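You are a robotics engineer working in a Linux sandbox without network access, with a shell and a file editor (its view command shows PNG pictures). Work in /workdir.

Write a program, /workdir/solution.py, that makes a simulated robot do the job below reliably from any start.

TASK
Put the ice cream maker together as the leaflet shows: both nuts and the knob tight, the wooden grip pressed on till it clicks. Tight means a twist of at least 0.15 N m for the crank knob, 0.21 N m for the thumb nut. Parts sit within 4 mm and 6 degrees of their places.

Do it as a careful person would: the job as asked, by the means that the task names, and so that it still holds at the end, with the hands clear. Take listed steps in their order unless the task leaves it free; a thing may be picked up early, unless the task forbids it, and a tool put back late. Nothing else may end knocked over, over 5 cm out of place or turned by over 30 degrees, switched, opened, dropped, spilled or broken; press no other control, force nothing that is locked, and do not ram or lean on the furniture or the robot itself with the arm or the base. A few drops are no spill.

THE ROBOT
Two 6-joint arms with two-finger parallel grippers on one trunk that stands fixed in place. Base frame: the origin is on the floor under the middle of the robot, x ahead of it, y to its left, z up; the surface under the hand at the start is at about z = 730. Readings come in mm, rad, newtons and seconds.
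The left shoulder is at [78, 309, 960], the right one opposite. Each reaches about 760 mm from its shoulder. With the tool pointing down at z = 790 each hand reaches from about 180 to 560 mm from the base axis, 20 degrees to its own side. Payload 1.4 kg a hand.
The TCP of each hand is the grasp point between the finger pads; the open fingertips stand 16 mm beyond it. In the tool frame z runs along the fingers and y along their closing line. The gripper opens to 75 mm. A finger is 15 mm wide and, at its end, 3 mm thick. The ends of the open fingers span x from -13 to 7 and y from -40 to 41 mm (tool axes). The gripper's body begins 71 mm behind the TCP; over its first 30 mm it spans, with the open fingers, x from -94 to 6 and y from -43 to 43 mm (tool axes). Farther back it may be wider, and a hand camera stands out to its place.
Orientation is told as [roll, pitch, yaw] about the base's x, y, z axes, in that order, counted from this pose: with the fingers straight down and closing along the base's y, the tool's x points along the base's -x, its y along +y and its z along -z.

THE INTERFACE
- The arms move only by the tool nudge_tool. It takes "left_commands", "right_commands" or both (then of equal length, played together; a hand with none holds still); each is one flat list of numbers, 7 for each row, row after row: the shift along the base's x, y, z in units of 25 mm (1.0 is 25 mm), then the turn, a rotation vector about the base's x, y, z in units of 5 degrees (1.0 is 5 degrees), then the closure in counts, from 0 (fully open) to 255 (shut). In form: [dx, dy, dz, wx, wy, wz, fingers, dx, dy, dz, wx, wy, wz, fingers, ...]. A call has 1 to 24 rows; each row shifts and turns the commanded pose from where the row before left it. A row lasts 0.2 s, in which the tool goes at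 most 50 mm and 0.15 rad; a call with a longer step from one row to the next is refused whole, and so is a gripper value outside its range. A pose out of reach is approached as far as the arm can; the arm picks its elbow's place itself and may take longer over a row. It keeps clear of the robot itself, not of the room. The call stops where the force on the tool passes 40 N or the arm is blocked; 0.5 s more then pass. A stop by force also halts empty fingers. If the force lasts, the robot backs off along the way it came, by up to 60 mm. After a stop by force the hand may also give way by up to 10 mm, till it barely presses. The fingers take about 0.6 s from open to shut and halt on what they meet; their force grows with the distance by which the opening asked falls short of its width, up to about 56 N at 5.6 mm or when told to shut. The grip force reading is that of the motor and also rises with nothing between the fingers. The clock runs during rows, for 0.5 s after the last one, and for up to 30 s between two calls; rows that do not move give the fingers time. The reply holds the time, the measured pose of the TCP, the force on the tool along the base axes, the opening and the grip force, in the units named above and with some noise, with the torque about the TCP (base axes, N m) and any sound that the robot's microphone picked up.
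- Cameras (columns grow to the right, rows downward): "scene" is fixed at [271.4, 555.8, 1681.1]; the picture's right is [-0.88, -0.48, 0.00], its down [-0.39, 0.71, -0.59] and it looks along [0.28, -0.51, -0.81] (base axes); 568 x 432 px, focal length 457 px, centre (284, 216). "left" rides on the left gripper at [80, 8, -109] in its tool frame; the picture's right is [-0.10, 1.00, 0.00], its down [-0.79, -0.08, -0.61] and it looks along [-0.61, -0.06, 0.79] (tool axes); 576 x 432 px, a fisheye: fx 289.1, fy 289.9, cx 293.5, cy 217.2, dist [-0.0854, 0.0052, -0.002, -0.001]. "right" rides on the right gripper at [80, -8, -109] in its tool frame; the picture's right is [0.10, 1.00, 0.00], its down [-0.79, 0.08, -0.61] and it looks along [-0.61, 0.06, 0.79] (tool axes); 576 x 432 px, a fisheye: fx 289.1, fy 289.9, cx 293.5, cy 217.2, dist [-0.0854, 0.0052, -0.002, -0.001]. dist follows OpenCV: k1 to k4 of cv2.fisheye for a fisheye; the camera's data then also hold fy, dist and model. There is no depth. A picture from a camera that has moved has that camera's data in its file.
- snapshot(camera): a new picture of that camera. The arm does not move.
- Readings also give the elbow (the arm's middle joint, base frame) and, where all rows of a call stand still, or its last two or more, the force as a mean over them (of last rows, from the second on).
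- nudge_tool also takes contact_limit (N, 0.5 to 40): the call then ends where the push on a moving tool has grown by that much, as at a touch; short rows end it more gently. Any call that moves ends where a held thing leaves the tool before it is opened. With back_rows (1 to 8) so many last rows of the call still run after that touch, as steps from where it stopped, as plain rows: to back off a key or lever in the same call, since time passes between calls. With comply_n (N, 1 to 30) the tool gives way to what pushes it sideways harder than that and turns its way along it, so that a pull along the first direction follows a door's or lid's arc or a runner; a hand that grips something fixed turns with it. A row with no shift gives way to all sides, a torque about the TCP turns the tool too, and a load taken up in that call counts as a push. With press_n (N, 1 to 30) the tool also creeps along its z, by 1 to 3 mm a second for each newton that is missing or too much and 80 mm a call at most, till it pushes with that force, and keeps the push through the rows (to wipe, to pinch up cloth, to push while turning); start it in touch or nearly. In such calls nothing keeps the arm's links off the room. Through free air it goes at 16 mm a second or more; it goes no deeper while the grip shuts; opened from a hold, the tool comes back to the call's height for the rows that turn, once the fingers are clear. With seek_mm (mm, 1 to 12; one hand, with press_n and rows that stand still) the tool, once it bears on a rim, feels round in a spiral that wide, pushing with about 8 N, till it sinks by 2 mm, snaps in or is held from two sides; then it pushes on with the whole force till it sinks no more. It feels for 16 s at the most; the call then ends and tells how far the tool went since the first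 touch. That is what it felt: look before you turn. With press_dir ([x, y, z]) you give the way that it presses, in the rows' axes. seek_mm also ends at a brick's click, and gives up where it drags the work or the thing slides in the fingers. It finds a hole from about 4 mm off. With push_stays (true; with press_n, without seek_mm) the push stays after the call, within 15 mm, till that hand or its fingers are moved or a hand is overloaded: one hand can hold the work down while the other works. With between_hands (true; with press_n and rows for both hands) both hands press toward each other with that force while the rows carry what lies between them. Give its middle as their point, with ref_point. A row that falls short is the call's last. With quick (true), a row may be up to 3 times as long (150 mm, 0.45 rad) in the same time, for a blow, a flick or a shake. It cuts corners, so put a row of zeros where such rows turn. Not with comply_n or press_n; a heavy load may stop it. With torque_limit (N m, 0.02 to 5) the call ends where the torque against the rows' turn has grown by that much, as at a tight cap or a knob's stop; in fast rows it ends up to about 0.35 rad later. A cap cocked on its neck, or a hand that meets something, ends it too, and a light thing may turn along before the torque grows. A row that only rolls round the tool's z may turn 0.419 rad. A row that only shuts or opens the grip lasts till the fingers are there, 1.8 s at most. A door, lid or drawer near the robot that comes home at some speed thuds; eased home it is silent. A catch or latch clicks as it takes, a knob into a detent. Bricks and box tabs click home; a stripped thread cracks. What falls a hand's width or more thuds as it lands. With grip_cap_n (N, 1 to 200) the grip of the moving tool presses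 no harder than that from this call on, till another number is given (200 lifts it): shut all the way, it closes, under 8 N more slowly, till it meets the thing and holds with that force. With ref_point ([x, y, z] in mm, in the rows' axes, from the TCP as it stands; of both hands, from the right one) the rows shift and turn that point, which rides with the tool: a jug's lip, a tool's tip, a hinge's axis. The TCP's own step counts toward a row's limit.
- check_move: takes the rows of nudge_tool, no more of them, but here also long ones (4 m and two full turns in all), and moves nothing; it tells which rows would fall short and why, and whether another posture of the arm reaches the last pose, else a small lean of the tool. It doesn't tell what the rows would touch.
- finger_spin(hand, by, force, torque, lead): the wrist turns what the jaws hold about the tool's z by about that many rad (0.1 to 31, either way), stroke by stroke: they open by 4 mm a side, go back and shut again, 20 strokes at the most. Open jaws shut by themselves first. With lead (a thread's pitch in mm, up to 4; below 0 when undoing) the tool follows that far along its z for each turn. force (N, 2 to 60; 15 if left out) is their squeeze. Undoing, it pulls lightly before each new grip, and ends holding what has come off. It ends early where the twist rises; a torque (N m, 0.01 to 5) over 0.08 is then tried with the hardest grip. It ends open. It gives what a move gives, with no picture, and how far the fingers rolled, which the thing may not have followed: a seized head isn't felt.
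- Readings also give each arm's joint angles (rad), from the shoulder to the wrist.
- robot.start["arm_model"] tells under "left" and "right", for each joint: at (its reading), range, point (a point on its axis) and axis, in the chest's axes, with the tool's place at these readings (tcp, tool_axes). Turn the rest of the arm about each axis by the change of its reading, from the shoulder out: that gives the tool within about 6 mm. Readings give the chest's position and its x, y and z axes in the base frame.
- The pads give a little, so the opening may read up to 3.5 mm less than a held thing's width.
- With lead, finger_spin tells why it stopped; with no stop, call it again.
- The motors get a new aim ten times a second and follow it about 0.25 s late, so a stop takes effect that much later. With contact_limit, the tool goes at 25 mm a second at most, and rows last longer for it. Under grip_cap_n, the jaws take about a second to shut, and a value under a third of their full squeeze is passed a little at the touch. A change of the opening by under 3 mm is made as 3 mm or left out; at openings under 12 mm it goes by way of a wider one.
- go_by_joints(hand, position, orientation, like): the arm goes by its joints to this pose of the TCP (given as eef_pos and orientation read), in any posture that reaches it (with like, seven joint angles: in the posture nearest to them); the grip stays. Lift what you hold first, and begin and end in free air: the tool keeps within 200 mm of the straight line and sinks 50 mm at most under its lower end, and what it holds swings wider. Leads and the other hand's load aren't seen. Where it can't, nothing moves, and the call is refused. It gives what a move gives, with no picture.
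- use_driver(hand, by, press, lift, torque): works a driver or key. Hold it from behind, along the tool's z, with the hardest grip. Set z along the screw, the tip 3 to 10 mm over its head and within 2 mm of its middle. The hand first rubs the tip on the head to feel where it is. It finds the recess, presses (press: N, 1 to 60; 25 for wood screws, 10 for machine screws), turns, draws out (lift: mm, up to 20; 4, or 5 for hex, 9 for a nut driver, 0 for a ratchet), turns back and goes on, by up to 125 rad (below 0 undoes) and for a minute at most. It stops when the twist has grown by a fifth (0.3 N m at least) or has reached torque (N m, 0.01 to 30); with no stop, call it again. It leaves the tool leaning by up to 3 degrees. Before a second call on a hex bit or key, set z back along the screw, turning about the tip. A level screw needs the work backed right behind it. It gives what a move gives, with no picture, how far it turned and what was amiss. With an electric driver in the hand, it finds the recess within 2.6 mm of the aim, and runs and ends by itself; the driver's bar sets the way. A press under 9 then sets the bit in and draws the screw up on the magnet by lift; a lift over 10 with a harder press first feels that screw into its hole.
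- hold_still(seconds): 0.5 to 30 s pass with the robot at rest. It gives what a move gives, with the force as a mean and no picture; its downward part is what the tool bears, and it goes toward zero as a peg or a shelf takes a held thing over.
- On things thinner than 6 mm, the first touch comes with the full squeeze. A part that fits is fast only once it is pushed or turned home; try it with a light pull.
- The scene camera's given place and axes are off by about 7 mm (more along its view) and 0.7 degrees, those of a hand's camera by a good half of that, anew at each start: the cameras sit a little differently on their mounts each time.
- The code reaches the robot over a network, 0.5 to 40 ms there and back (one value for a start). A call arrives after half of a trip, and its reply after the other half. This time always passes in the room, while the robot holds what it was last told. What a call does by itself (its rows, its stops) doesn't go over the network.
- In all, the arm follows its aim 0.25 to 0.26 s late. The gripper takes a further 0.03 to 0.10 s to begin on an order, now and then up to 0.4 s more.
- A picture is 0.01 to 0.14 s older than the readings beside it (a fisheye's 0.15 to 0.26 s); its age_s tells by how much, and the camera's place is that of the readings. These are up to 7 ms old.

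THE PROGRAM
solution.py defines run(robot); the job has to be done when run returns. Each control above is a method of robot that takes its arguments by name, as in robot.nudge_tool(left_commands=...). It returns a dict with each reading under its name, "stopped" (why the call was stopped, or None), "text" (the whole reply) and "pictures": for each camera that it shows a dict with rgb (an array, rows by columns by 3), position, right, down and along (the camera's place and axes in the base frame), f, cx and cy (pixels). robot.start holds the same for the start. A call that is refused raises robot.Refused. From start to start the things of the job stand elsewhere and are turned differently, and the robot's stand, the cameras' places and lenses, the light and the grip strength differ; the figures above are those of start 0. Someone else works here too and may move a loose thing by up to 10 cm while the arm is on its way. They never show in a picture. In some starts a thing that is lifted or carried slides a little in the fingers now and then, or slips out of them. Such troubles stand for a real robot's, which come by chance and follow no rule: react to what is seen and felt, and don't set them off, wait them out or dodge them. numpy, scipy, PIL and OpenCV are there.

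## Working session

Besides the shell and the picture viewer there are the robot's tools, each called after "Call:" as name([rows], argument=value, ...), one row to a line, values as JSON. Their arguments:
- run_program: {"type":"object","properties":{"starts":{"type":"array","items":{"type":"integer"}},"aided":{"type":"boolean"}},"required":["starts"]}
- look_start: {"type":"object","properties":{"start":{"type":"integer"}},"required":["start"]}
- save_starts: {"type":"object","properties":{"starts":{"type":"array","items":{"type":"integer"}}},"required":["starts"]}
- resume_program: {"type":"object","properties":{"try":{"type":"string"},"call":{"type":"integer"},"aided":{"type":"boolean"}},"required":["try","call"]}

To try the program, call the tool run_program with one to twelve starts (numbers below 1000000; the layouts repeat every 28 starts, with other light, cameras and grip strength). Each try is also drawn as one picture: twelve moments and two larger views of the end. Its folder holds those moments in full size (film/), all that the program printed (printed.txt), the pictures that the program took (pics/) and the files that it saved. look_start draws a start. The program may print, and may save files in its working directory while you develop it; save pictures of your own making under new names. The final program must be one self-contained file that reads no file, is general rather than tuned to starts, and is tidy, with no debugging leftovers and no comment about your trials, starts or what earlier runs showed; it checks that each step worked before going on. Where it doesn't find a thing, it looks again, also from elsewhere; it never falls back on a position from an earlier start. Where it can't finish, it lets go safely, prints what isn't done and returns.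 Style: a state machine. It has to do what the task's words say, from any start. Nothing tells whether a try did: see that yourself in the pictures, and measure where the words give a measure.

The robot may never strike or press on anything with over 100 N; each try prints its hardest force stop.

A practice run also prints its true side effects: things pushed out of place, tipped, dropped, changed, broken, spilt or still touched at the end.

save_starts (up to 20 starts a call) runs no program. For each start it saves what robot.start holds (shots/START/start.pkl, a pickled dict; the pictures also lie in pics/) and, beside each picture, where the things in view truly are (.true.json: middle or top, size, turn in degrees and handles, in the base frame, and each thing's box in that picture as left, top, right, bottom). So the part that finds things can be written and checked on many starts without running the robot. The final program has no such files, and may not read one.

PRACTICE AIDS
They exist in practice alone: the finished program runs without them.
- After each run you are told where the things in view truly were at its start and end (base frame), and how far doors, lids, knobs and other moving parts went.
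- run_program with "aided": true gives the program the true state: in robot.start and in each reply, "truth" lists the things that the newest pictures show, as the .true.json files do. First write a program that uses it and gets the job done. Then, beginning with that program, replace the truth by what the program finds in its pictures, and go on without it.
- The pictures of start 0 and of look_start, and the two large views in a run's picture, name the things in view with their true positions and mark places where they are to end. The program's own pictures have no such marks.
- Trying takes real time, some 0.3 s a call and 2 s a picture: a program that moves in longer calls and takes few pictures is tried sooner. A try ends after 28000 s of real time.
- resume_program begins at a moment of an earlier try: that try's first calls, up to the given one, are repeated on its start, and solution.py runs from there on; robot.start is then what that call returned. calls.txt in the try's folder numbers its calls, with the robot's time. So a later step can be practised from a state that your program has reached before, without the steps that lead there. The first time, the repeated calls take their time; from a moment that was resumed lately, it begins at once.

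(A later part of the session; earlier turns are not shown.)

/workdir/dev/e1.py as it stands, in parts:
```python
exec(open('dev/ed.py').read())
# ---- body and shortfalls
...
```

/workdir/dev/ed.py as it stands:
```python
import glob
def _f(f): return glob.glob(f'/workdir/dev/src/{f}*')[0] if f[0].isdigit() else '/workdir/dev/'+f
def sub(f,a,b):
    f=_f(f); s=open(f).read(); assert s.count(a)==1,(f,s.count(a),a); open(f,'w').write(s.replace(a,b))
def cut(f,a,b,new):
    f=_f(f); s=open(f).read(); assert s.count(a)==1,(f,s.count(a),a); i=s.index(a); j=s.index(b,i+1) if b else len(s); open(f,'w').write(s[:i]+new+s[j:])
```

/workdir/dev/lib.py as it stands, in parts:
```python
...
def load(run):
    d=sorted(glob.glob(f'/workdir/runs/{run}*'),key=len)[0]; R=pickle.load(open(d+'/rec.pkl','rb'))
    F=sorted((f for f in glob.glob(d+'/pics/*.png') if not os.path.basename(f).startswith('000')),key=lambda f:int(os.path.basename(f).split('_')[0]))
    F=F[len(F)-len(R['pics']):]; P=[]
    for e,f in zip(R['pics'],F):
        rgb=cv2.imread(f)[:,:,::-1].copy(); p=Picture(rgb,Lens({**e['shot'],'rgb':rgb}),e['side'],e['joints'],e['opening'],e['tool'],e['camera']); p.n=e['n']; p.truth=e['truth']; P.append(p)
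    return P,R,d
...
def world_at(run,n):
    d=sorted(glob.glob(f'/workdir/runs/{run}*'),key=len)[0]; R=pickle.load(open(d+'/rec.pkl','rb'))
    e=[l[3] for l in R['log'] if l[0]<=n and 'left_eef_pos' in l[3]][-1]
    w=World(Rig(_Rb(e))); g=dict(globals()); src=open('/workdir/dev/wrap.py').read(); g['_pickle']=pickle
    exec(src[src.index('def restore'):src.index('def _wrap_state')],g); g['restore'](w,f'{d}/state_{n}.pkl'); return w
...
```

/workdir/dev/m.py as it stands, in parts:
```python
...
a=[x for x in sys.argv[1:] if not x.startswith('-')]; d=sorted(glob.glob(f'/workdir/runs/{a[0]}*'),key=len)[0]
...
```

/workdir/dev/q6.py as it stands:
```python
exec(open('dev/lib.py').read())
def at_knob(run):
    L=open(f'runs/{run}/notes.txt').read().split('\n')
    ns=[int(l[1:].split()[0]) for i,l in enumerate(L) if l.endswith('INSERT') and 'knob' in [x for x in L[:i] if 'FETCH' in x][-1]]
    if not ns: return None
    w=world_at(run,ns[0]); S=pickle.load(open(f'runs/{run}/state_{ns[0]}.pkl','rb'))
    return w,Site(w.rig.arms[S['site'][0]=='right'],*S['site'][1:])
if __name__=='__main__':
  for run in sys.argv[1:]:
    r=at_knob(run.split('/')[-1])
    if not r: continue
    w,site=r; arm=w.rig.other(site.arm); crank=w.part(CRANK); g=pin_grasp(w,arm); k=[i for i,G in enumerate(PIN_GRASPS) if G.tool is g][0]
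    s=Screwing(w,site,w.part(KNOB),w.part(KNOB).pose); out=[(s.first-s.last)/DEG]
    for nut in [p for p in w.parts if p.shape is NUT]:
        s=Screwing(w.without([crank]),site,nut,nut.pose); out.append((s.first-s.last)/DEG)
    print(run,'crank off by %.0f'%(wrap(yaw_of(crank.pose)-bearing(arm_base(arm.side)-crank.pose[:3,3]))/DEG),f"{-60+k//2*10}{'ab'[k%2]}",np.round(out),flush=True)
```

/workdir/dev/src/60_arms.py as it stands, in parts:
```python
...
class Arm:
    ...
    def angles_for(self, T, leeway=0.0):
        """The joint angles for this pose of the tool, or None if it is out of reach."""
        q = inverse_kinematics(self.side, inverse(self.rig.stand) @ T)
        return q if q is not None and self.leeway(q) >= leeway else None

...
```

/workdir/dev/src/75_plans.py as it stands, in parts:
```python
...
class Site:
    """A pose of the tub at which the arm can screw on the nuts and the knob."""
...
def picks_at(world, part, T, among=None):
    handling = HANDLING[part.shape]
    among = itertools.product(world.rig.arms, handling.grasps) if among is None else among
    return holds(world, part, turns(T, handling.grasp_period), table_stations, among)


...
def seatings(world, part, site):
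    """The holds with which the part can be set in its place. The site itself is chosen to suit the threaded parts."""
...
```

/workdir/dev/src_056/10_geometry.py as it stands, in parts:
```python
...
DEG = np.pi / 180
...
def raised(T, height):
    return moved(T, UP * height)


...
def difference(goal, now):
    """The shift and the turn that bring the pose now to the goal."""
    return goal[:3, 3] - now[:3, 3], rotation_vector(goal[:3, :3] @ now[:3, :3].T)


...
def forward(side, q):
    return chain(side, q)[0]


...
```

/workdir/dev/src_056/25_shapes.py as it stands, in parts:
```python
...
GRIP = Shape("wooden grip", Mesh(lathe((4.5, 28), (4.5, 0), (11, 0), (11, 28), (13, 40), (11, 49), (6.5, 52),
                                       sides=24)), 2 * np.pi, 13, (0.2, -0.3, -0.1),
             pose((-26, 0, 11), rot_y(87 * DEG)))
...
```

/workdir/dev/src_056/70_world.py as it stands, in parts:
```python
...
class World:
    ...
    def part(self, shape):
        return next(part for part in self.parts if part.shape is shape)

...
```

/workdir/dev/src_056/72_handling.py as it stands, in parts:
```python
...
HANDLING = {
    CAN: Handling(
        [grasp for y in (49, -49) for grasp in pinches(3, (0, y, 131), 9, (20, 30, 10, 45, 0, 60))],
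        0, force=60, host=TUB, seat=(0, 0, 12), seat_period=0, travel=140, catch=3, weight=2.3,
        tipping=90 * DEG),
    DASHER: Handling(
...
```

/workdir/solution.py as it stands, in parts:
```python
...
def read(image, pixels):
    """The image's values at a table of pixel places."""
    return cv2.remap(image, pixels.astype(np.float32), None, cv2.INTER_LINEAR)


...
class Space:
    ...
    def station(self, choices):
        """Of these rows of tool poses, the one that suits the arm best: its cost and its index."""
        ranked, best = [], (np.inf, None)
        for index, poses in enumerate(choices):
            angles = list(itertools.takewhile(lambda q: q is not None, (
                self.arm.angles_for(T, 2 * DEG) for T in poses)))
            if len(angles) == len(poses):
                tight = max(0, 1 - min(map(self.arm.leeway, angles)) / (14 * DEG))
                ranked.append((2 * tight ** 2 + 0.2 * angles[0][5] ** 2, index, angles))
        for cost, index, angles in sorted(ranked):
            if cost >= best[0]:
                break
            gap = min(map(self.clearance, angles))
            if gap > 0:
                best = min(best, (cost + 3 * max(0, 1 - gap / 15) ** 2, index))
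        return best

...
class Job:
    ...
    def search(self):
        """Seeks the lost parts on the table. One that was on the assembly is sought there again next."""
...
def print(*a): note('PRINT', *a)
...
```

View /workdir/runs/058_start61/film.png

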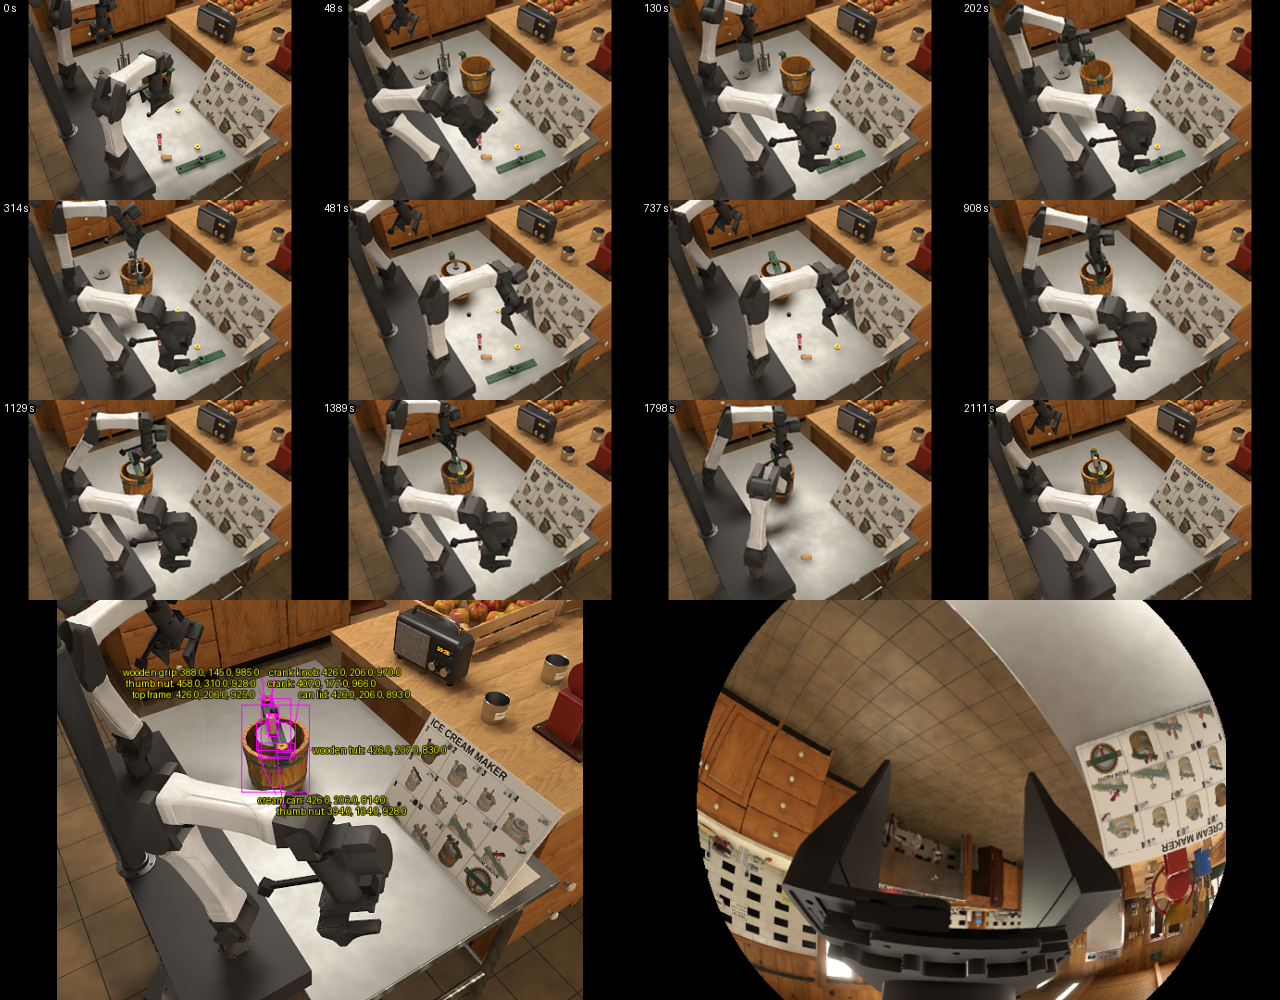

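```bash
cd /workdir; cat dev/src/*.py > solution.py; python3 dev/m.py 058_start61 1228 1272 | cut -c1-130 | grep -v " see "; python3 - <<'EOF'
exec(open('dev/lib.py').read())
R=pickle.load(open('runs/058_start61/rec.pkl','rb'))
for n,name,kw,e in R['log']:
    if n in (1245,1250,1255,1257,1258,1259,1261,1263,1265,1267,1269) and 'right_eef_pos' in e: print(n,name[:5],e['right_eef_pos'],(np.delete(e['right_joint angles'],2)/DEG).round(1),e['right_gripper_width'])
for n in (1228,1269):
    S=pickle.load(open(f'runs/058_start61/state_{n}.pkl','rb')); a=S['arms'][1]
    s,t=difference(forward(-1,a['aim']),forward(-1,a['motors'])); print(n,S['state'],s.round(0),(t/DEG).round(1),(a['offsets']/DEG).round(1))
EOF
grep -n "def inverse_kinematics" -A32 dev/src/10_geometry.py
```

```text
1228 FETCH wooden grip right lean 0 [316. -273.] -> [366. 172.]
1239 INSERT
1257 lower from 32.6 to 2.9 (2.0) in 3 [4.8 -3.] [0.7 0.9 -0.3]
1259 at insert:2597 let_go:2030 rise:2007 settle:1041 glide:1027 aims_along:1020 motors_for:969
1259 PRINT Setback: a pose is out of the right arm's reach.
1259 RECOVER
1263 at recover:2633 withdraw:2077 back_off:2038 glide:1027 aims_along:1020 motors_for:969
1263 PRINT Setback: a pose is out of the right arm's reach.
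1263 RECOVER
1267 at recover:2633 withdraw:2077 back_off:2038 glide:1027 aims_along:1020 motors_for:969
1267 PRINT Setback: a pose is out of the right arm's reach.
1267 RECOVER
1269 PLAN
1269 LOCATE
1272 PRESS
1245 nudge [388.6, 150.6, 1024.7] [ 71.4  74.3  22.4  78.1 177.3 -95. ] 21.6
1255 nudge [391.3, 149.8, 1013.4] [ 71.1  72.   29.8  71.1 177.5 -96.3] 21.6
1257 nudge [394.7, 147.4, 989.7] [ 70.8  73.   31.7  70.6 175.5 -95.6] 21.6
1258 nudge [393.7, 147.7, 994.2] [ 70.9  73.9  28.9  73.3 175.5 -94.4] 21.6
1259 nudge [393.7, 147.8, 994.4] [ 70.9  73.9  28.9  73.2 175.5 -94.4] 39.6
1261 nudge [393.2, 147.5, 994.6] [ 71.   73.8  29.1  73.4 175.5 -94.1] 39.6
1263 nudge [392.7, 146.2, 995.4] [ 71.   73.7  29.1  74.3 175.5 -93.4] 67.7
1265 nudge [392.2, 145.5, 997.5] [ 71.   73.5  29.   74.8 175.5 -92.9] 67.7
1267 nudge [392.3, 145.3, 997.6] [ 71.   73.5  29.   74.7 175.5 -92.6] 74.6
1269 nudge [391.7, 145.0, 997.5] [ 71.   73.4  29.1  74.9 175.5 -92.1] 74.6
1228 FETCH [ 1. -1.  7.] [ 0.9 -1.1  0. ] [ 3.5  0.5 -0.9 -2.8 -0.3  0.1]
1269 LOCATE [1. 0. 0.] [-0.2  0.1 -0. ] [ 3.5  0.5 -0.9 -2.8 -0.3  0.1]
198:def inverse_kinematics(side, T):
199-    """The joint angles with the elbow up, or None beyond the arm's length."""
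200-    centre = apply(T, -WRIST_TO_TCP) - arm_base(side)
201-    azimuth = bearing(centre)
202-    hand = rot_z(-azimuth) @ T[:3, :3]
203-    pitch = np.arctan2(hand[0, 2], hand[2, 2]) % (2 * np.pi)
204-    swing = -np.arcsin(np.clip(hand[1, 2], -1, 1))
205-    roll = bearing((rot_x(-swing) @ rot_y(-pitch) @ hand)[:, 0])
206-    out = np.hypot(*centre[:2]) - 20 - WRIST_LINK * np.sin(pitch)
207-    up = centre[2] - WRIST_LINK * np.cos(pitch)
208-    fore = np.hypot(FOREARM[0], FOREARM[2])
209-    cosine = (out ** 2 + up ** 2 - UPPER_ARM ** 2 - fore ** 2) / (2 * UPPER_ARM * fore)
210-    if abs(cosine) > 1:
211-        return None
212-    bend = np.arccos(cosine)
213-    shoulder = np.arctan2(out, up) - np.arctan2(fore * np.sin(bend), UPPER_ARM + fore * cosine)
214-    elbow = bend + np.arctan2(-FOREARM[0], FOREARM[2])
215-    return vec(-side * azimuth, shoulder, elbow, pitch - shoulder - elbow,
216-               np.pi / 2 - side * swing, -side * roll)
217-
218-
219-def jacobian(side, q, point):
220-    """The shift of a point on the hand, and its turn, for each joint."""
221-    _, points, axes = chain(side, q)
222-    return np.vstack([np.cross(axes, point - points).T, axes.T])
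223-
224-
225-def sag(side, q, lag=np.zeros(6)):
226-    """How far the links stand from the motors by flex and by the gears' play."""
227-    T, points, axes = chain(side, q)
228-    centres = np.array([points[1], *(points[1:4] + points[2:5]) / 2, points[4],
229-                        apply(T, (-44, 0, -100))])
230-    weights = 9.81e-3 * vec(0, 1.2, 1.0, 0.4, 0.35, 0.7)
```

```bash
cd /workdir; cat > dev/q9.py <<'EOF'
exec(open('dev/lib.py').read())
def at_grip(run):
    L=open(f'runs/{run}/notes.txt').read().split('\n')
    ns=[int(l[1:].split()[0]) for l in L if 'FETCH wooden grip' in l]
    ks=[int(l[1:].split()[0]) for l in L if 'truth crank knob' in l]
    ns=[n for n in ns if ks and n>=ks[0]]
    if not ns: return None
    w=world_at(run,ns[0]); S=pickle.load(open(f'runs/{run}/state_{ns[0]}.pkl','rb'))
    return w,Site(w.rig.arms[S['site'][0]=='right'],*S['site'][1:])
for run in sys.argv[1:]:
    run=run.split('/')[-1]; r=at_grip(run)
    if not r: continue
    w,site=r; part=w.part(GRIP); picks,drops=picks_at(w,part,part.pose),seatings(w,part,site); G=HANDLING[GRIP].grasps
    out=[]
    for k,(c,T) in sorted(drops.items(),key=lambda kv:kv[1][0]+picks.get(kv[0],(2,))[0])[:5]:
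        out.append(f'{k[0].name[0]}{G.index(k[1])}:{c:.1f}+{picks.get(k,(np.inf,))[0]:.1f} q5={k[0].angles_for(raised(T,30))[4]/DEG:.0f}')
    print(run[:3],run[9:],' | '.join(out),flush=True)
EOF
python3 dev/q9.py runs/058* runs/057* runs/056_start43 runs/054_start3[26] runs/055_start42
```

```text
058 61 r0:0.3+inf q5=62 | r2:0.5+inf q5=63 | r4:0.7+inf q5=62 | l2:0.8+inf q5=163 | l0:0.8+inf q5=172
057 56 r0:0.4+0.4 q5=52 | r2:0.6+0.6 q5=53 | r4:0.8+0.8 q5=52 | l2:1.0+inf q5=20 | l5:1.3+inf q5=166
057 58 r0:0.4+0.7 q5=117 | r2:0.5+0.8 q5=115 | r4:0.8+1.2 q5=117 | l2:1.0+inf q5=163 | l5:1.1+inf q5=164
057 60 r7:1.5+0.6 q5=27 | r0:0.4+inf q5=143 | r2:0.6+inf q5=140 | r9:2.1+0.8 q5=136 | r4:0.9+inf q5=124
057 62 r7:1.7+0.7 q5=28 | r5:1.9+0.5 q5=13 | r0:0.4+inf q5=41 | r2:0.6+inf q5=64 | r9:1.9+0.9 q5=43
057 64 r0:0.4+inf q5=26 | r2:0.6+inf q5=30 | l2:0.6+inf q5=156 | r7:1.8+1.3 q5=29 | r4:1.1+inf q5=135
057 66 r2:0.6+inf q5=109 | r4:0.8+inf q5=111 | l5:1.1+2.2 q5=164 | l7:1.4+inf q5=29 | l2:1.4+inf q5=17
057 68 r0:0.4+0.1 q5=61 | r2:0.6+0.3 q5=62 | r4:0.9+0.5 q5=128 | l2:0.8+inf q5=158 | r5:1.3+inf q5=166
056 43 r0:0.4+inf q5=118 | r2:0.6+inf q5=117 | r4:0.8+inf q5=119 | l2:1.0+inf q5=16 | l5:1.1+inf q5=165
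054 32 r7:1.5+0.6 q5=27 | r0:0.4+inf q5=143 | r2:0.6+inf q5=139 | r9:2.1+0.8 q5=136 | r4:0.9+inf q5=144
054 36 r5:1.7+0.4 q5=14 | r0:0.3+inf q5=150 | r2:0.6+inf q5=146 | l2:0.6+inf q5=158 | r7:1.6+1.3 q5=28
055 42 l0:0.4+inf q5=52 | l2:0.5+inf q5=75 | r2:0.8+inf q5=150 | l4:1.2+inf q5=142 | r0:1.2+inf q5=172
```

```bash
cd /workdir; python3 - <<'EOF'
exec(open('dev/ed.py').read())
sub('70','''        """Of these rows of tool poses, the one that suits the arm best: its cost and its index."""''',
'''        """Of these rows of tool poses, the one that suits the arm best: its cost and its index.

        The hand may not lie along the elbow's axis, where the wrist loses a way to turn.
        """''')
sub('70','''            if len(angles) == len(poses):
''','''            if len(angles) == len(poses) and all(np.sin(q[4]) > 0.26 for q in angles):
''')
EOF
cat dev/src/*.py > solution.py; (python3 dev/p1.py $(seq 0 13) > /tmp/p1a.txt 2>&1; python3 dev/q6.py runs/057* >> /tmp/p1a.txt 2>&1) & python3 dev/p1.py $(seq 14 27) > /tmp/p1b.txt 2>&1; python3 dev/q9.py runs/058* runs/057_start6[0246] runs/056_start43 runs/054_start3[26] runs/055_start42 >> /tmp/p1b.txt; wait; cat /tmp/p1a.txt /tmp/p1b.txt | awk '{ if ($0 ~ /FAIL|q5|crank off|Error/) print; else print $1, $(NF-3), $(NF-2), $(NF-1), $NF }' | cut -c1-170
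```

```text
0 (knob r0) l0 r87
1 (knob r0) l0 r87
2 r27) l0 l0 r87
3 l0 (grip r20) r87
4 (knob r-33) l0 r-62
5 l0 (grip r-30) r87
6 r30 l20 l0 r-62
7 (knob r0) l0 r87
8 r20) l20 l0 r-62
9 l10 l10 l0 r77
10 (knob r0) l0 r87
11 (knob r0) l0 r97
12 (knob r0) l0 r87
13 (knob r30) l0 r87
runs/057_start56 crank off by 24 0a [240. 240. 240.]
runs/057_start58 crank off by -23 0a [240. 244. 240.]
runs/057_start60 crank off by -44 0b [208. 240. 244.]
runs/057_start62 crank off by 6 40a [120. 244. 244.]
runs/057_start64 crank off by 37 0a [244. 244. 244.]
runs/057_start66 crank off by -15 0a [244. 244. 244.]
runs/057_start68 crank off by 12 10a [244. 244. 244.]
14 (knob r30) r0 r77
15 l0 (grip r30) r87
16 r0) l0 l0 r87
17 r40) l0 l0 r97
18 (knob r20) l0 r87
19 l10 l10 l0 r87
20 r30 l0 l0 r87
21 (knob r0) l0 r-47
22 l30 l10 l0 l-62
23 l30 l10 l0 r87
24 r0) l0 l0 r-62
25 r20) l10 l0 r87
26 (knob r0) l0 r87
27 (knob r10) l0 r-62
058 61 r0:0.3+inf q5=62 | r2:0.5+inf q5=63 | r4:0.7+inf q5=62 | l2:0.8+inf q5=163 | l7:1.4+inf q5=150
057 60 r7:1.5+0.6 q5=27 | r0:0.4+inf q5=143 | r2:0.6+inf q5=140 | r9:2.1+0.8 q5=136 | r4:0.9+inf q5=124
057 62 r7:1.7+0.7 q5=28 | r0:0.4+inf q5=41 | r2:0.6+inf q5=64 | r9:1.9+0.9 q5=43 | l2:0.8+inf q5=164
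057 64 r0:0.4+inf q5=26 | r2:0.6+inf q5=30 | l2:0.6+inf q5=156 | r7:1.8+1.3 q5=29 | r4:1.1+inf q5=135
057 66 r2:0.6+inf q5=109 | r4:0.8+inf q5=111 | l5:1.1+2.2 q5=164 | l7:1.4+inf q5=29 | l2:1.4+inf q5=17
056 43 r0:0.4+inf q5=118 | r2:0.6+inf q5=117 | r4:0.8+inf q5=119 | l2:1.0+inf q5=16 | l7:1.4+inf q5=30
054 32 r7:1.5+0.6 q5=27 | r0:0.4+inf q5=143 | r2:0.6+inf q5=139 | r9:2.1+0.8 q5=136 | r4:0.9+inf q5=144
054 36 r0:0.3+inf q5=150 | r2:0.6+inf q5=146 | l2:0.6+inf q5=158 | r7:1.6+1.3 q5=28 | l0:0.9+inf q5=164
055 42 l0:0.4+inf q5=52 | l2:0.5+inf q5=75 | r2:0.8+inf q5=150 | l4:1.2+inf q5=142 | r7:1.4+inf q5=150
```

```bash
cd /workdir; python3 - <<'EOF'
import ast,re,collections
src=open('solution.py').read(); t=ast.parse(src)
words=collections.Counter(re.findall(r'[A-Za-z_]\w*',src))
names=set()
for n in ast.walk(t):
    if isinstance(n,(ast.FunctionDef,ast.ClassDef)): names.add(n.name)
    if isinstance(n,ast.Name) and isinstance(n.ctx,ast.Store): names.add(n.id)
    if isinstance(n,ast.alias): names.add((n.asname or n.name).split('.')[0])
    if isinstance(n,ast.Attribute) and isinstance(n.ctx,ast.Store): names.add(n.attr)
print('used once:',sorted(n for n in names if words[n]<2))
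print('long lines:',[i+1 for i,l in enumerate(src.split('\n')) if len(l)>120])
print([l.strip() for l in src.split('\n') if re.search(r'\bopen\(|pickle|truth|trial|debug|print\(',l)])
print(len(src.split('\n')))
EOF
sed -n 1,45p solution.py
```

```text
used once: ['__post_init__', 'check', 'fetch', 'finish', 'inspect', 'locate', 'press', 'recover', 'search', 'survey']
long lines: []
['def footprint(self, shape, yaw):', 'footprint = self.footprint(shape, yaw)', 'print(f"Setback: {setback}.")', 'print(f"The {part.shape.name} has slipped out over its seat.")', 'print("Not done:", ", ".join(shape.name for shape in ORDER[self.count:]))']
2659
"""Puts the ice cream maker together as its leaflet shows.

The arms first calibrate themselves from the pictures of their hand cameras.
A state machine then fits one part after another. Each part is found in the
pictures, measured again in the fingers and checked in its place.

Units are mm, rad, N and s. A pose is a 4 x 4 matrix in the base frame.
"""
import itertools
from contextlib import suppress
from copy import copy
from dataclasses import dataclass, field, replace
from enum import Enum, auto
from functools import cached_property, lru_cache

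import cv2
import numpy as np
from scipy import ndimage, sparse
from scipy.linalg import block_diag
from scipy.sparse.csgraph import connected_components, dijkstra
from scipy.spatial import cKDTree
from scipy.spatial.transform import Rotation

TABLE = 730.0
UP = np.array([0.0, 0.0, 1.0])
DEG = np.pi / 180


class Setback(Exception):
    """A step did not work out."""


# ---------------------------------------------------------------- geometry

def vec(*values):
    return np.array(values, float)


def length(v):
    return np.linalg.norm(v, axis=-1)


def unit(v):
    return v / np.maximum(length(v), 1e-9)[..., None]
```

Call:
run_program(starts=[106,107,108,109,110,111], aided=false)

```text
start 106: the program ran to its end; ended at 1766 s after 1050 calls; force stops 0; side effects: none; picture: runs/059_start106/film.png
truly, at the start (base frame, mm): wooden tub middle [622.0, 118.0, 830.0], turned -5.0 degrees; cream can middle [591.0, 317.0, 802.0], turned 11.0 degrees; dasher middle [363.0, 148.0, 842.0], turned 100.0 degrees; can lid middle [466.0, 471.0, 744.0], turned 161.0 degrees; top frame middle [490.0, -326.0, 744.0], turned 81.0 degrees; white bushing middle [328.0, -226.0, 734.0], turned 138.0 degrees; crank middle [333.0, -6.0, 748.0], turned 165.0 degrees; thumb nut middle [405.0, -189.0, 737.0], turned -94.0 degrees; thumb nut middle [478.0, -150.0, 737.0], turned -126.0 degrees; crank knob middle [421.0, 21.0, 739.0], turned 85.0 degrees; wooden grip middle [502.0, -30.0, 742.0], turned 23.0 degrees
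truly, at the end (base frame, mm): wooden tub middle [397.0, 202.0, 830.0], turned 72.0 degrees; cream can middle [396.0, 201.0, 814.0], turned -24.0 degrees; can lid middle [397.0, 202.0, 893.0], turned 68.0 degrees; top frame middle [397.0, 202.0, 925.0], turned -108.0 degrees; white bushing middle [396.0, 202.0, 943.0], turned 180.0 degrees; crank middle [397.0, 167.0, 966.0], turned -88.0 degrees; thumb nut middle [430.0, 305.0, 928.0], turned 161.0 degrees; thumb nut middle [364.0, 99.0, 928.0], turned 84.0 degrees; crank knob middle [396.0, 202.0, 970.0], turned -148.0 degrees; wooden grip middle [399.0, 130.0, 985.0], turned -161.0 degrees

start 107: the program ran to its end; ended at 1722 s after 1031 calls; force stops 0; side effects: none; picture: runs/059_start107/film.png
truly, at the start (base frame, mm): wooden tub middle [641.0, 241.0, 830.0], turned -120.0 degrees; cream can middle [305.0, 160.0, 802.0], turned 145.0 degrees; dasher middle [379.0, 306.0, 842.0], turned 145.0 degrees; can lid middle [312.0, 496.0, 744.0], turned 83.0 degrees; top frame middle [568.0, -295.0, 744.0], turned 67.0 degrees; white bushing middle [598.0, 32.0, 734.0], turned -37.0 degrees; crank middle [506.0, -15.0, 748.0], turned -74.0 degrees; thumb nut middle [419.0, 73.0, 737.0], turned -140.0 degrees; thumb nut middle [399.0, -356.0, 737.0], turned 34.0 degrees; crank knob middle [308.0, -166.0, 739.0], turned 42.0 degrees; wooden grip middle [428.0, -27.0, 742.0], turned -157.0 degrees
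truly, at the end (base frame, mm): wooden tub middle [379.0, 249.0, 830.0], turned -99.0 degrees; cream can middle [378.0, 248.0, 814.0], turned 164.0 degrees; can lid middle [378.0, 248.0, 893.0], turned 104.0 degrees; top frame middle [378.0, 249.0, 925.0], turned 81.0 degrees; white bushing middle [378.0, 249.0, 943.0], turned 0.0 degrees; crank middle [355.0, 223.0, 966.0], turned -133.0 degrees; thumb nut middle [396.0, 356.0, 928.0], turned -30.0 degrees; thumb nut middle [362.0, 142.0, 928.0], turned -140.0 degrees; crank knob middle [378.0, 249.0, 970.0], turned -59.0 degrees; wooden grip middle [329.0, 196.0, 985.0], turned -125.0 degrees

start 108: the program ran to its end; ended at 1796 s after 1094 calls; force stops 0; side effects: none; picture: runs/059_start108/film.png
truly, at the start (base frame, mm): wooden tub middle [538.0, 81.0, 830.0], turned -102.0 degrees; cream can middle [333.0, 148.0, 802.0], turned -46.0 degrees; dasher middle [522.0, 371.0, 842.0], turned -144.0 degrees; can lid middle [325.0, 362.0, 744.0], turned 150.0 degrees; top frame middle [572.0, -200.0, 744.0], turned 85.0 degrees; white bushing middle [445.0, -96.0, 734.0], turned 32.0 degrees; crank middle [274.0, -400.0, 748.0], turned 48.0 degrees; thumb nut middle [375.0, -207.0, 737.0], turned 141.0 degrees; thumb nut middle [440.0, -204.0, 737.0], turned 95.0 degrees; crank knob middle [271.0, -161.0, 739.0], turned -54.0 degrees; wooden grip middle [389.0, -340.0, 742.0], turned 47.0 degrees
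truly, at the end (base frame, mm): wooden tub middle [370.0, 145.0, 830.0], turned -115.0 degrees; cream can middle [370.0, 145.0, 814.0], turned -46.0 degrees; can lid middle [370.0, 145.0, 893.0], turned 6.0 degrees; top frame middle [370.0, 145.0, 925.0], turned 65.0 degrees; white bushing middle [370.0, 145.0, 943.0], turned 52.0 degrees; crank middle [365.0, 111.0, 966.0], turned -98.0 degrees; thumb nut middle [415.0, 243.0, 928.0], turned -60.0 degrees; thumb nut middle [324.0, 47.0, 928.0], turned -167.0 degrees; crank knob middle [370.0, 145.0, 970.0], turned -29.0 degrees; wooden grip middle [359.0, 74.0, 985.0], turned 174.0 degrees

start 109: the program ran to its end; ended at 1784 s after 1066 calls; force stops 0; side effects: none; picture: runs/059_start109/film.png
truly, at the start (base frame, mm): wooden tub middle [539.0, 132.0, 830.0], turned -172.0 degrees; cream can middle [310.0, 383.0, 802.0], turned -51.0 degrees; dasher middle [487.0, 441.0, 842.0], turned -174.0 degrees; can lid middle [327.0, 81.0, 744.0], turned 178.0 degrees; top frame middle [514.0, -291.0, 744.0], turned -11.0 degrees; white bushing middle [519.0, -171.0, 734.0], turned -89.0 degrees; crank middle [432.0, -190.0, 748.0], turned 153.0 degrees; thumb nut middle [275.0, -42.0, 737.0], turned -43.0 degrees; thumb nut middle [387.0, -82.0, 737.0], turned -145.0 degrees; crank knob middle [333.0, -95.0, 739.0], turned 36.0 degrees; wooden grip middle [307.0, -239.0, 742.0], turned -64.0 degrees
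truly, at the end (base frame, mm): wooden tub middle [332.0, 185.0, 830.0], turned -110.0 degrees; cream can middle [331.0, 184.0, 814.0], turned -74.0 degrees; can lid middle [332.0, 184.0, 893.0], turned -114.0 degrees; top frame middle [332.0, 184.0, 925.0], turned 70.0 degrees; white bushing middle [331.0, 184.0, 943.0], turned -46.0 degrees; crank middle [307.0, 159.0, 966.0], turned -134.0 degrees; thumb nut middle [369.0, 286.0, 928.0], turned 113.0 degrees; thumb nut middle [294.0, 83.0, 928.0], turned -137.0 degrees; crank knob middle [332.0, 184.0, 970.0], turned 104.0 degrees; wooden grip middle [281.0, 133.0, 985.0], turned -131.0 degrees
Setback: the wooden grip has slid in the fingers.

start 110: the program ran to its end; ended at 1715 s after 1001 calls; force stops 0; side effects: none; picture: runs/059_start110/film.png
truly, at the start (base frame, mm): wooden tub middle [619.0, 130.0, 830.0], turned 107.0 degrees; cream can middle [384.0, 226.0, 802.0], turned -23.0 degrees; dasher middle [588.0, 416.0, 842.0], turned 7.0 degrees; can lid middle [380.0, 456.0, 744.0], turned 57.0 degrees; top frame middle [534.0, -295.0, 744.0], turned -98.0 degrees; white bushing middle [433.0, -190.0, 734.0], turned -13.0 degrees; crank middle [352.0, -326.0, 748.0], turned -108.0 degrees; thumb nut middle [588.0, -132.0, 737.0], turned 161.0 degrees; thumb nut middle [424.0, -64.0, 737.0], turned -130.0 degrees; crank knob middle [475.0, -455.0, 739.0], turned -162.0 degrees; wooden grip middle [358.0, -112.0, 742.0], turned 107.0 degrees
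truly, at the end (base frame, mm): wooden tub middle [366.0, 141.0, 830.0], turned 63.0 degrees; cream can middle [365.0, 141.0, 814.0], turned -28.0 degrees; can lid middle [365.0, 141.0, 893.0], turned 44.0 degrees; top frame middle [366.0, 141.0, 925.0], turned -117.0 degrees; white bushing middle [365.0, 141.0, 943.0], turned 36.0 degrees; crank middle [343.0, 114.0, 966.0], turned -129.0 degrees; thumb nut middle [415.0, 237.0, 928.0], turned -130.0 degrees; thumb nut middle [317.0, 45.0, 928.0], turned -111.0 degrees; crank knob middle [365.0, 141.0, 970.0], turned 56.0 degrees; wooden grip middle [320.0, 86.0, 985.0], turned -83.0 degrees

start 111: the program ran to its end; ended at 2194 s after 1357 calls; force stops 0; side effects: none; picture: runs/059_start111/film.png
truly, at the start (base frame, mm): wooden tub middle [573.0, 52.0, 830.0], turned 8.0 degrees; cream can middle [423.0, 242.0, 802.0], turned -20.0 degrees; dasher middle [711.0, 231.0, 842.0], turned 90.0 degrees; can lid middle [465.0, 448.0, 744.0], turned -77.0 degrees; top frame middle [649.0, -207.0, 744.0], turned 75.0 degrees; white bushing middle [502.0, -95.0, 734.0], turned -164.0 degrees; crank middle [407.0, -111.0, 748.0], turned -143.0 degrees; thumb nut middle [390.0, 5.0, 737.0], turned -4.0 degrees; thumb nut middle [388.0, -281.0, 737.0], turned 138.0 degrees; crank knob middle [566.0, -317.0, 739.0], turned -146.0 degrees; wooden grip middle [454.0, -186.0, 742.0], turned -6.0 degrees
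truly, at the end (base frame, mm): wooden tub middle [405.0, 189.0, 830.0], turned 72.0 degrees; cream can middle [405.0, 188.0, 814.0], turned -14.0 degrees; can lid middle [405.0, 188.0, 893.0], turned -153.0 degrees; top frame middle [405.0, 188.0, 925.0], turned 72.0 degrees; white bushing middle [406.0, 188.0, 943.0], turned -134.0 degrees; crank middle [372.0, 177.0, 966.0], turned -162.0 degrees; thumb nut middle [438.0, 292.0, 928.0], turned 119.0 degrees; thumb nut middle [372.0, 86.0, 928.0], turned -130.0 degrees; crank knob middle [406.0, 188.0, 970.0], turned 15.0 degrees; wooden grip middle [337.0, 166.0, 985.0], turned -176.0 degrees
truly, parts that move: radio tuning knob turns from 0 (shut) to 270 (open) degrees: 0 at the start, 0 to 0 on the way, 0 at the end; radio volume knob turns from 0 (shut) to 270 (open) degrees: 0 at the start, 0 to 0 on the way, 0 at the end
Setback: the thumb nut is not where it was.
Setback: the thumb nut has slid in the fingers.
Setback: the left arm did not get through (stopped in row 1 (left hand): the held thing left the tool; the commanded pose is now the measured one).
Setback: the right arm did not get through (stopped in row 6 (right hand): the held thing left the tool; the commanded pose is now the measured one).
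```

```bash
cd /workdir; cmp solution.py runs/059_start106/solution.py && echo same; ls runs/059_start106 runs/059_start106/film; ls runs/059_start106/pics | tail -4; tail -3 runs/059_start106/calls.txt; cat runs/059_start1*/printed.txt | cut -c1-160; python3 - <<'EOF'
import cv2,glob,numpy as np
ims=[]
for d in sorted(glob.glob('runs/059_start*')):
    F=sorted((f for f in glob.glob(d+'/pics/*.png')),key=lambda f:int(f.split('/')[-1].split('_')[0]))
    im=cv2.imread(F[-1]); cv2.putText(im,d[-3:],(5,25),0,0.9,(0,255,255),2); ims.append(im)
cv2.imwrite('v/a.png',np.vstack([np.hstack(ims[:3]),np.hstack(ims[3:])]))
EOF
```

```text
same
runs/059_start106:
calls.txt
film
film.png
pics
printed.txt
solution.py

runs/059_start106/film:
00_0s.png
01_49s.png
02_117s.png
03_186s.png
04_286s.png
05_437s.png
06_602s.png
07_789s.png
08_973s.png
09_1199s.png
10_1479s.png
11_1766s.png
983_left.json
983_left.png
993_left.json
993_left.png
1048 1762.1 s nudge_tool
1049 1763.3 s nudge_tool
1050 1766.5 s nudge_tool
Setback: the wooden grip has slid in the fingers.
Setback: the thumb nut is not where it was.
Setback: the thumb nut has slid in the fingers.
Setback: the left arm did not get through (stopped in row 1 (left hand): the held thing left the tool; the commanded pose is now the measured one).
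Setback: the right arm did not get through (stopped in row 6 (right hand): the held thing left the tool; the commanded pose is now the measured one).
```

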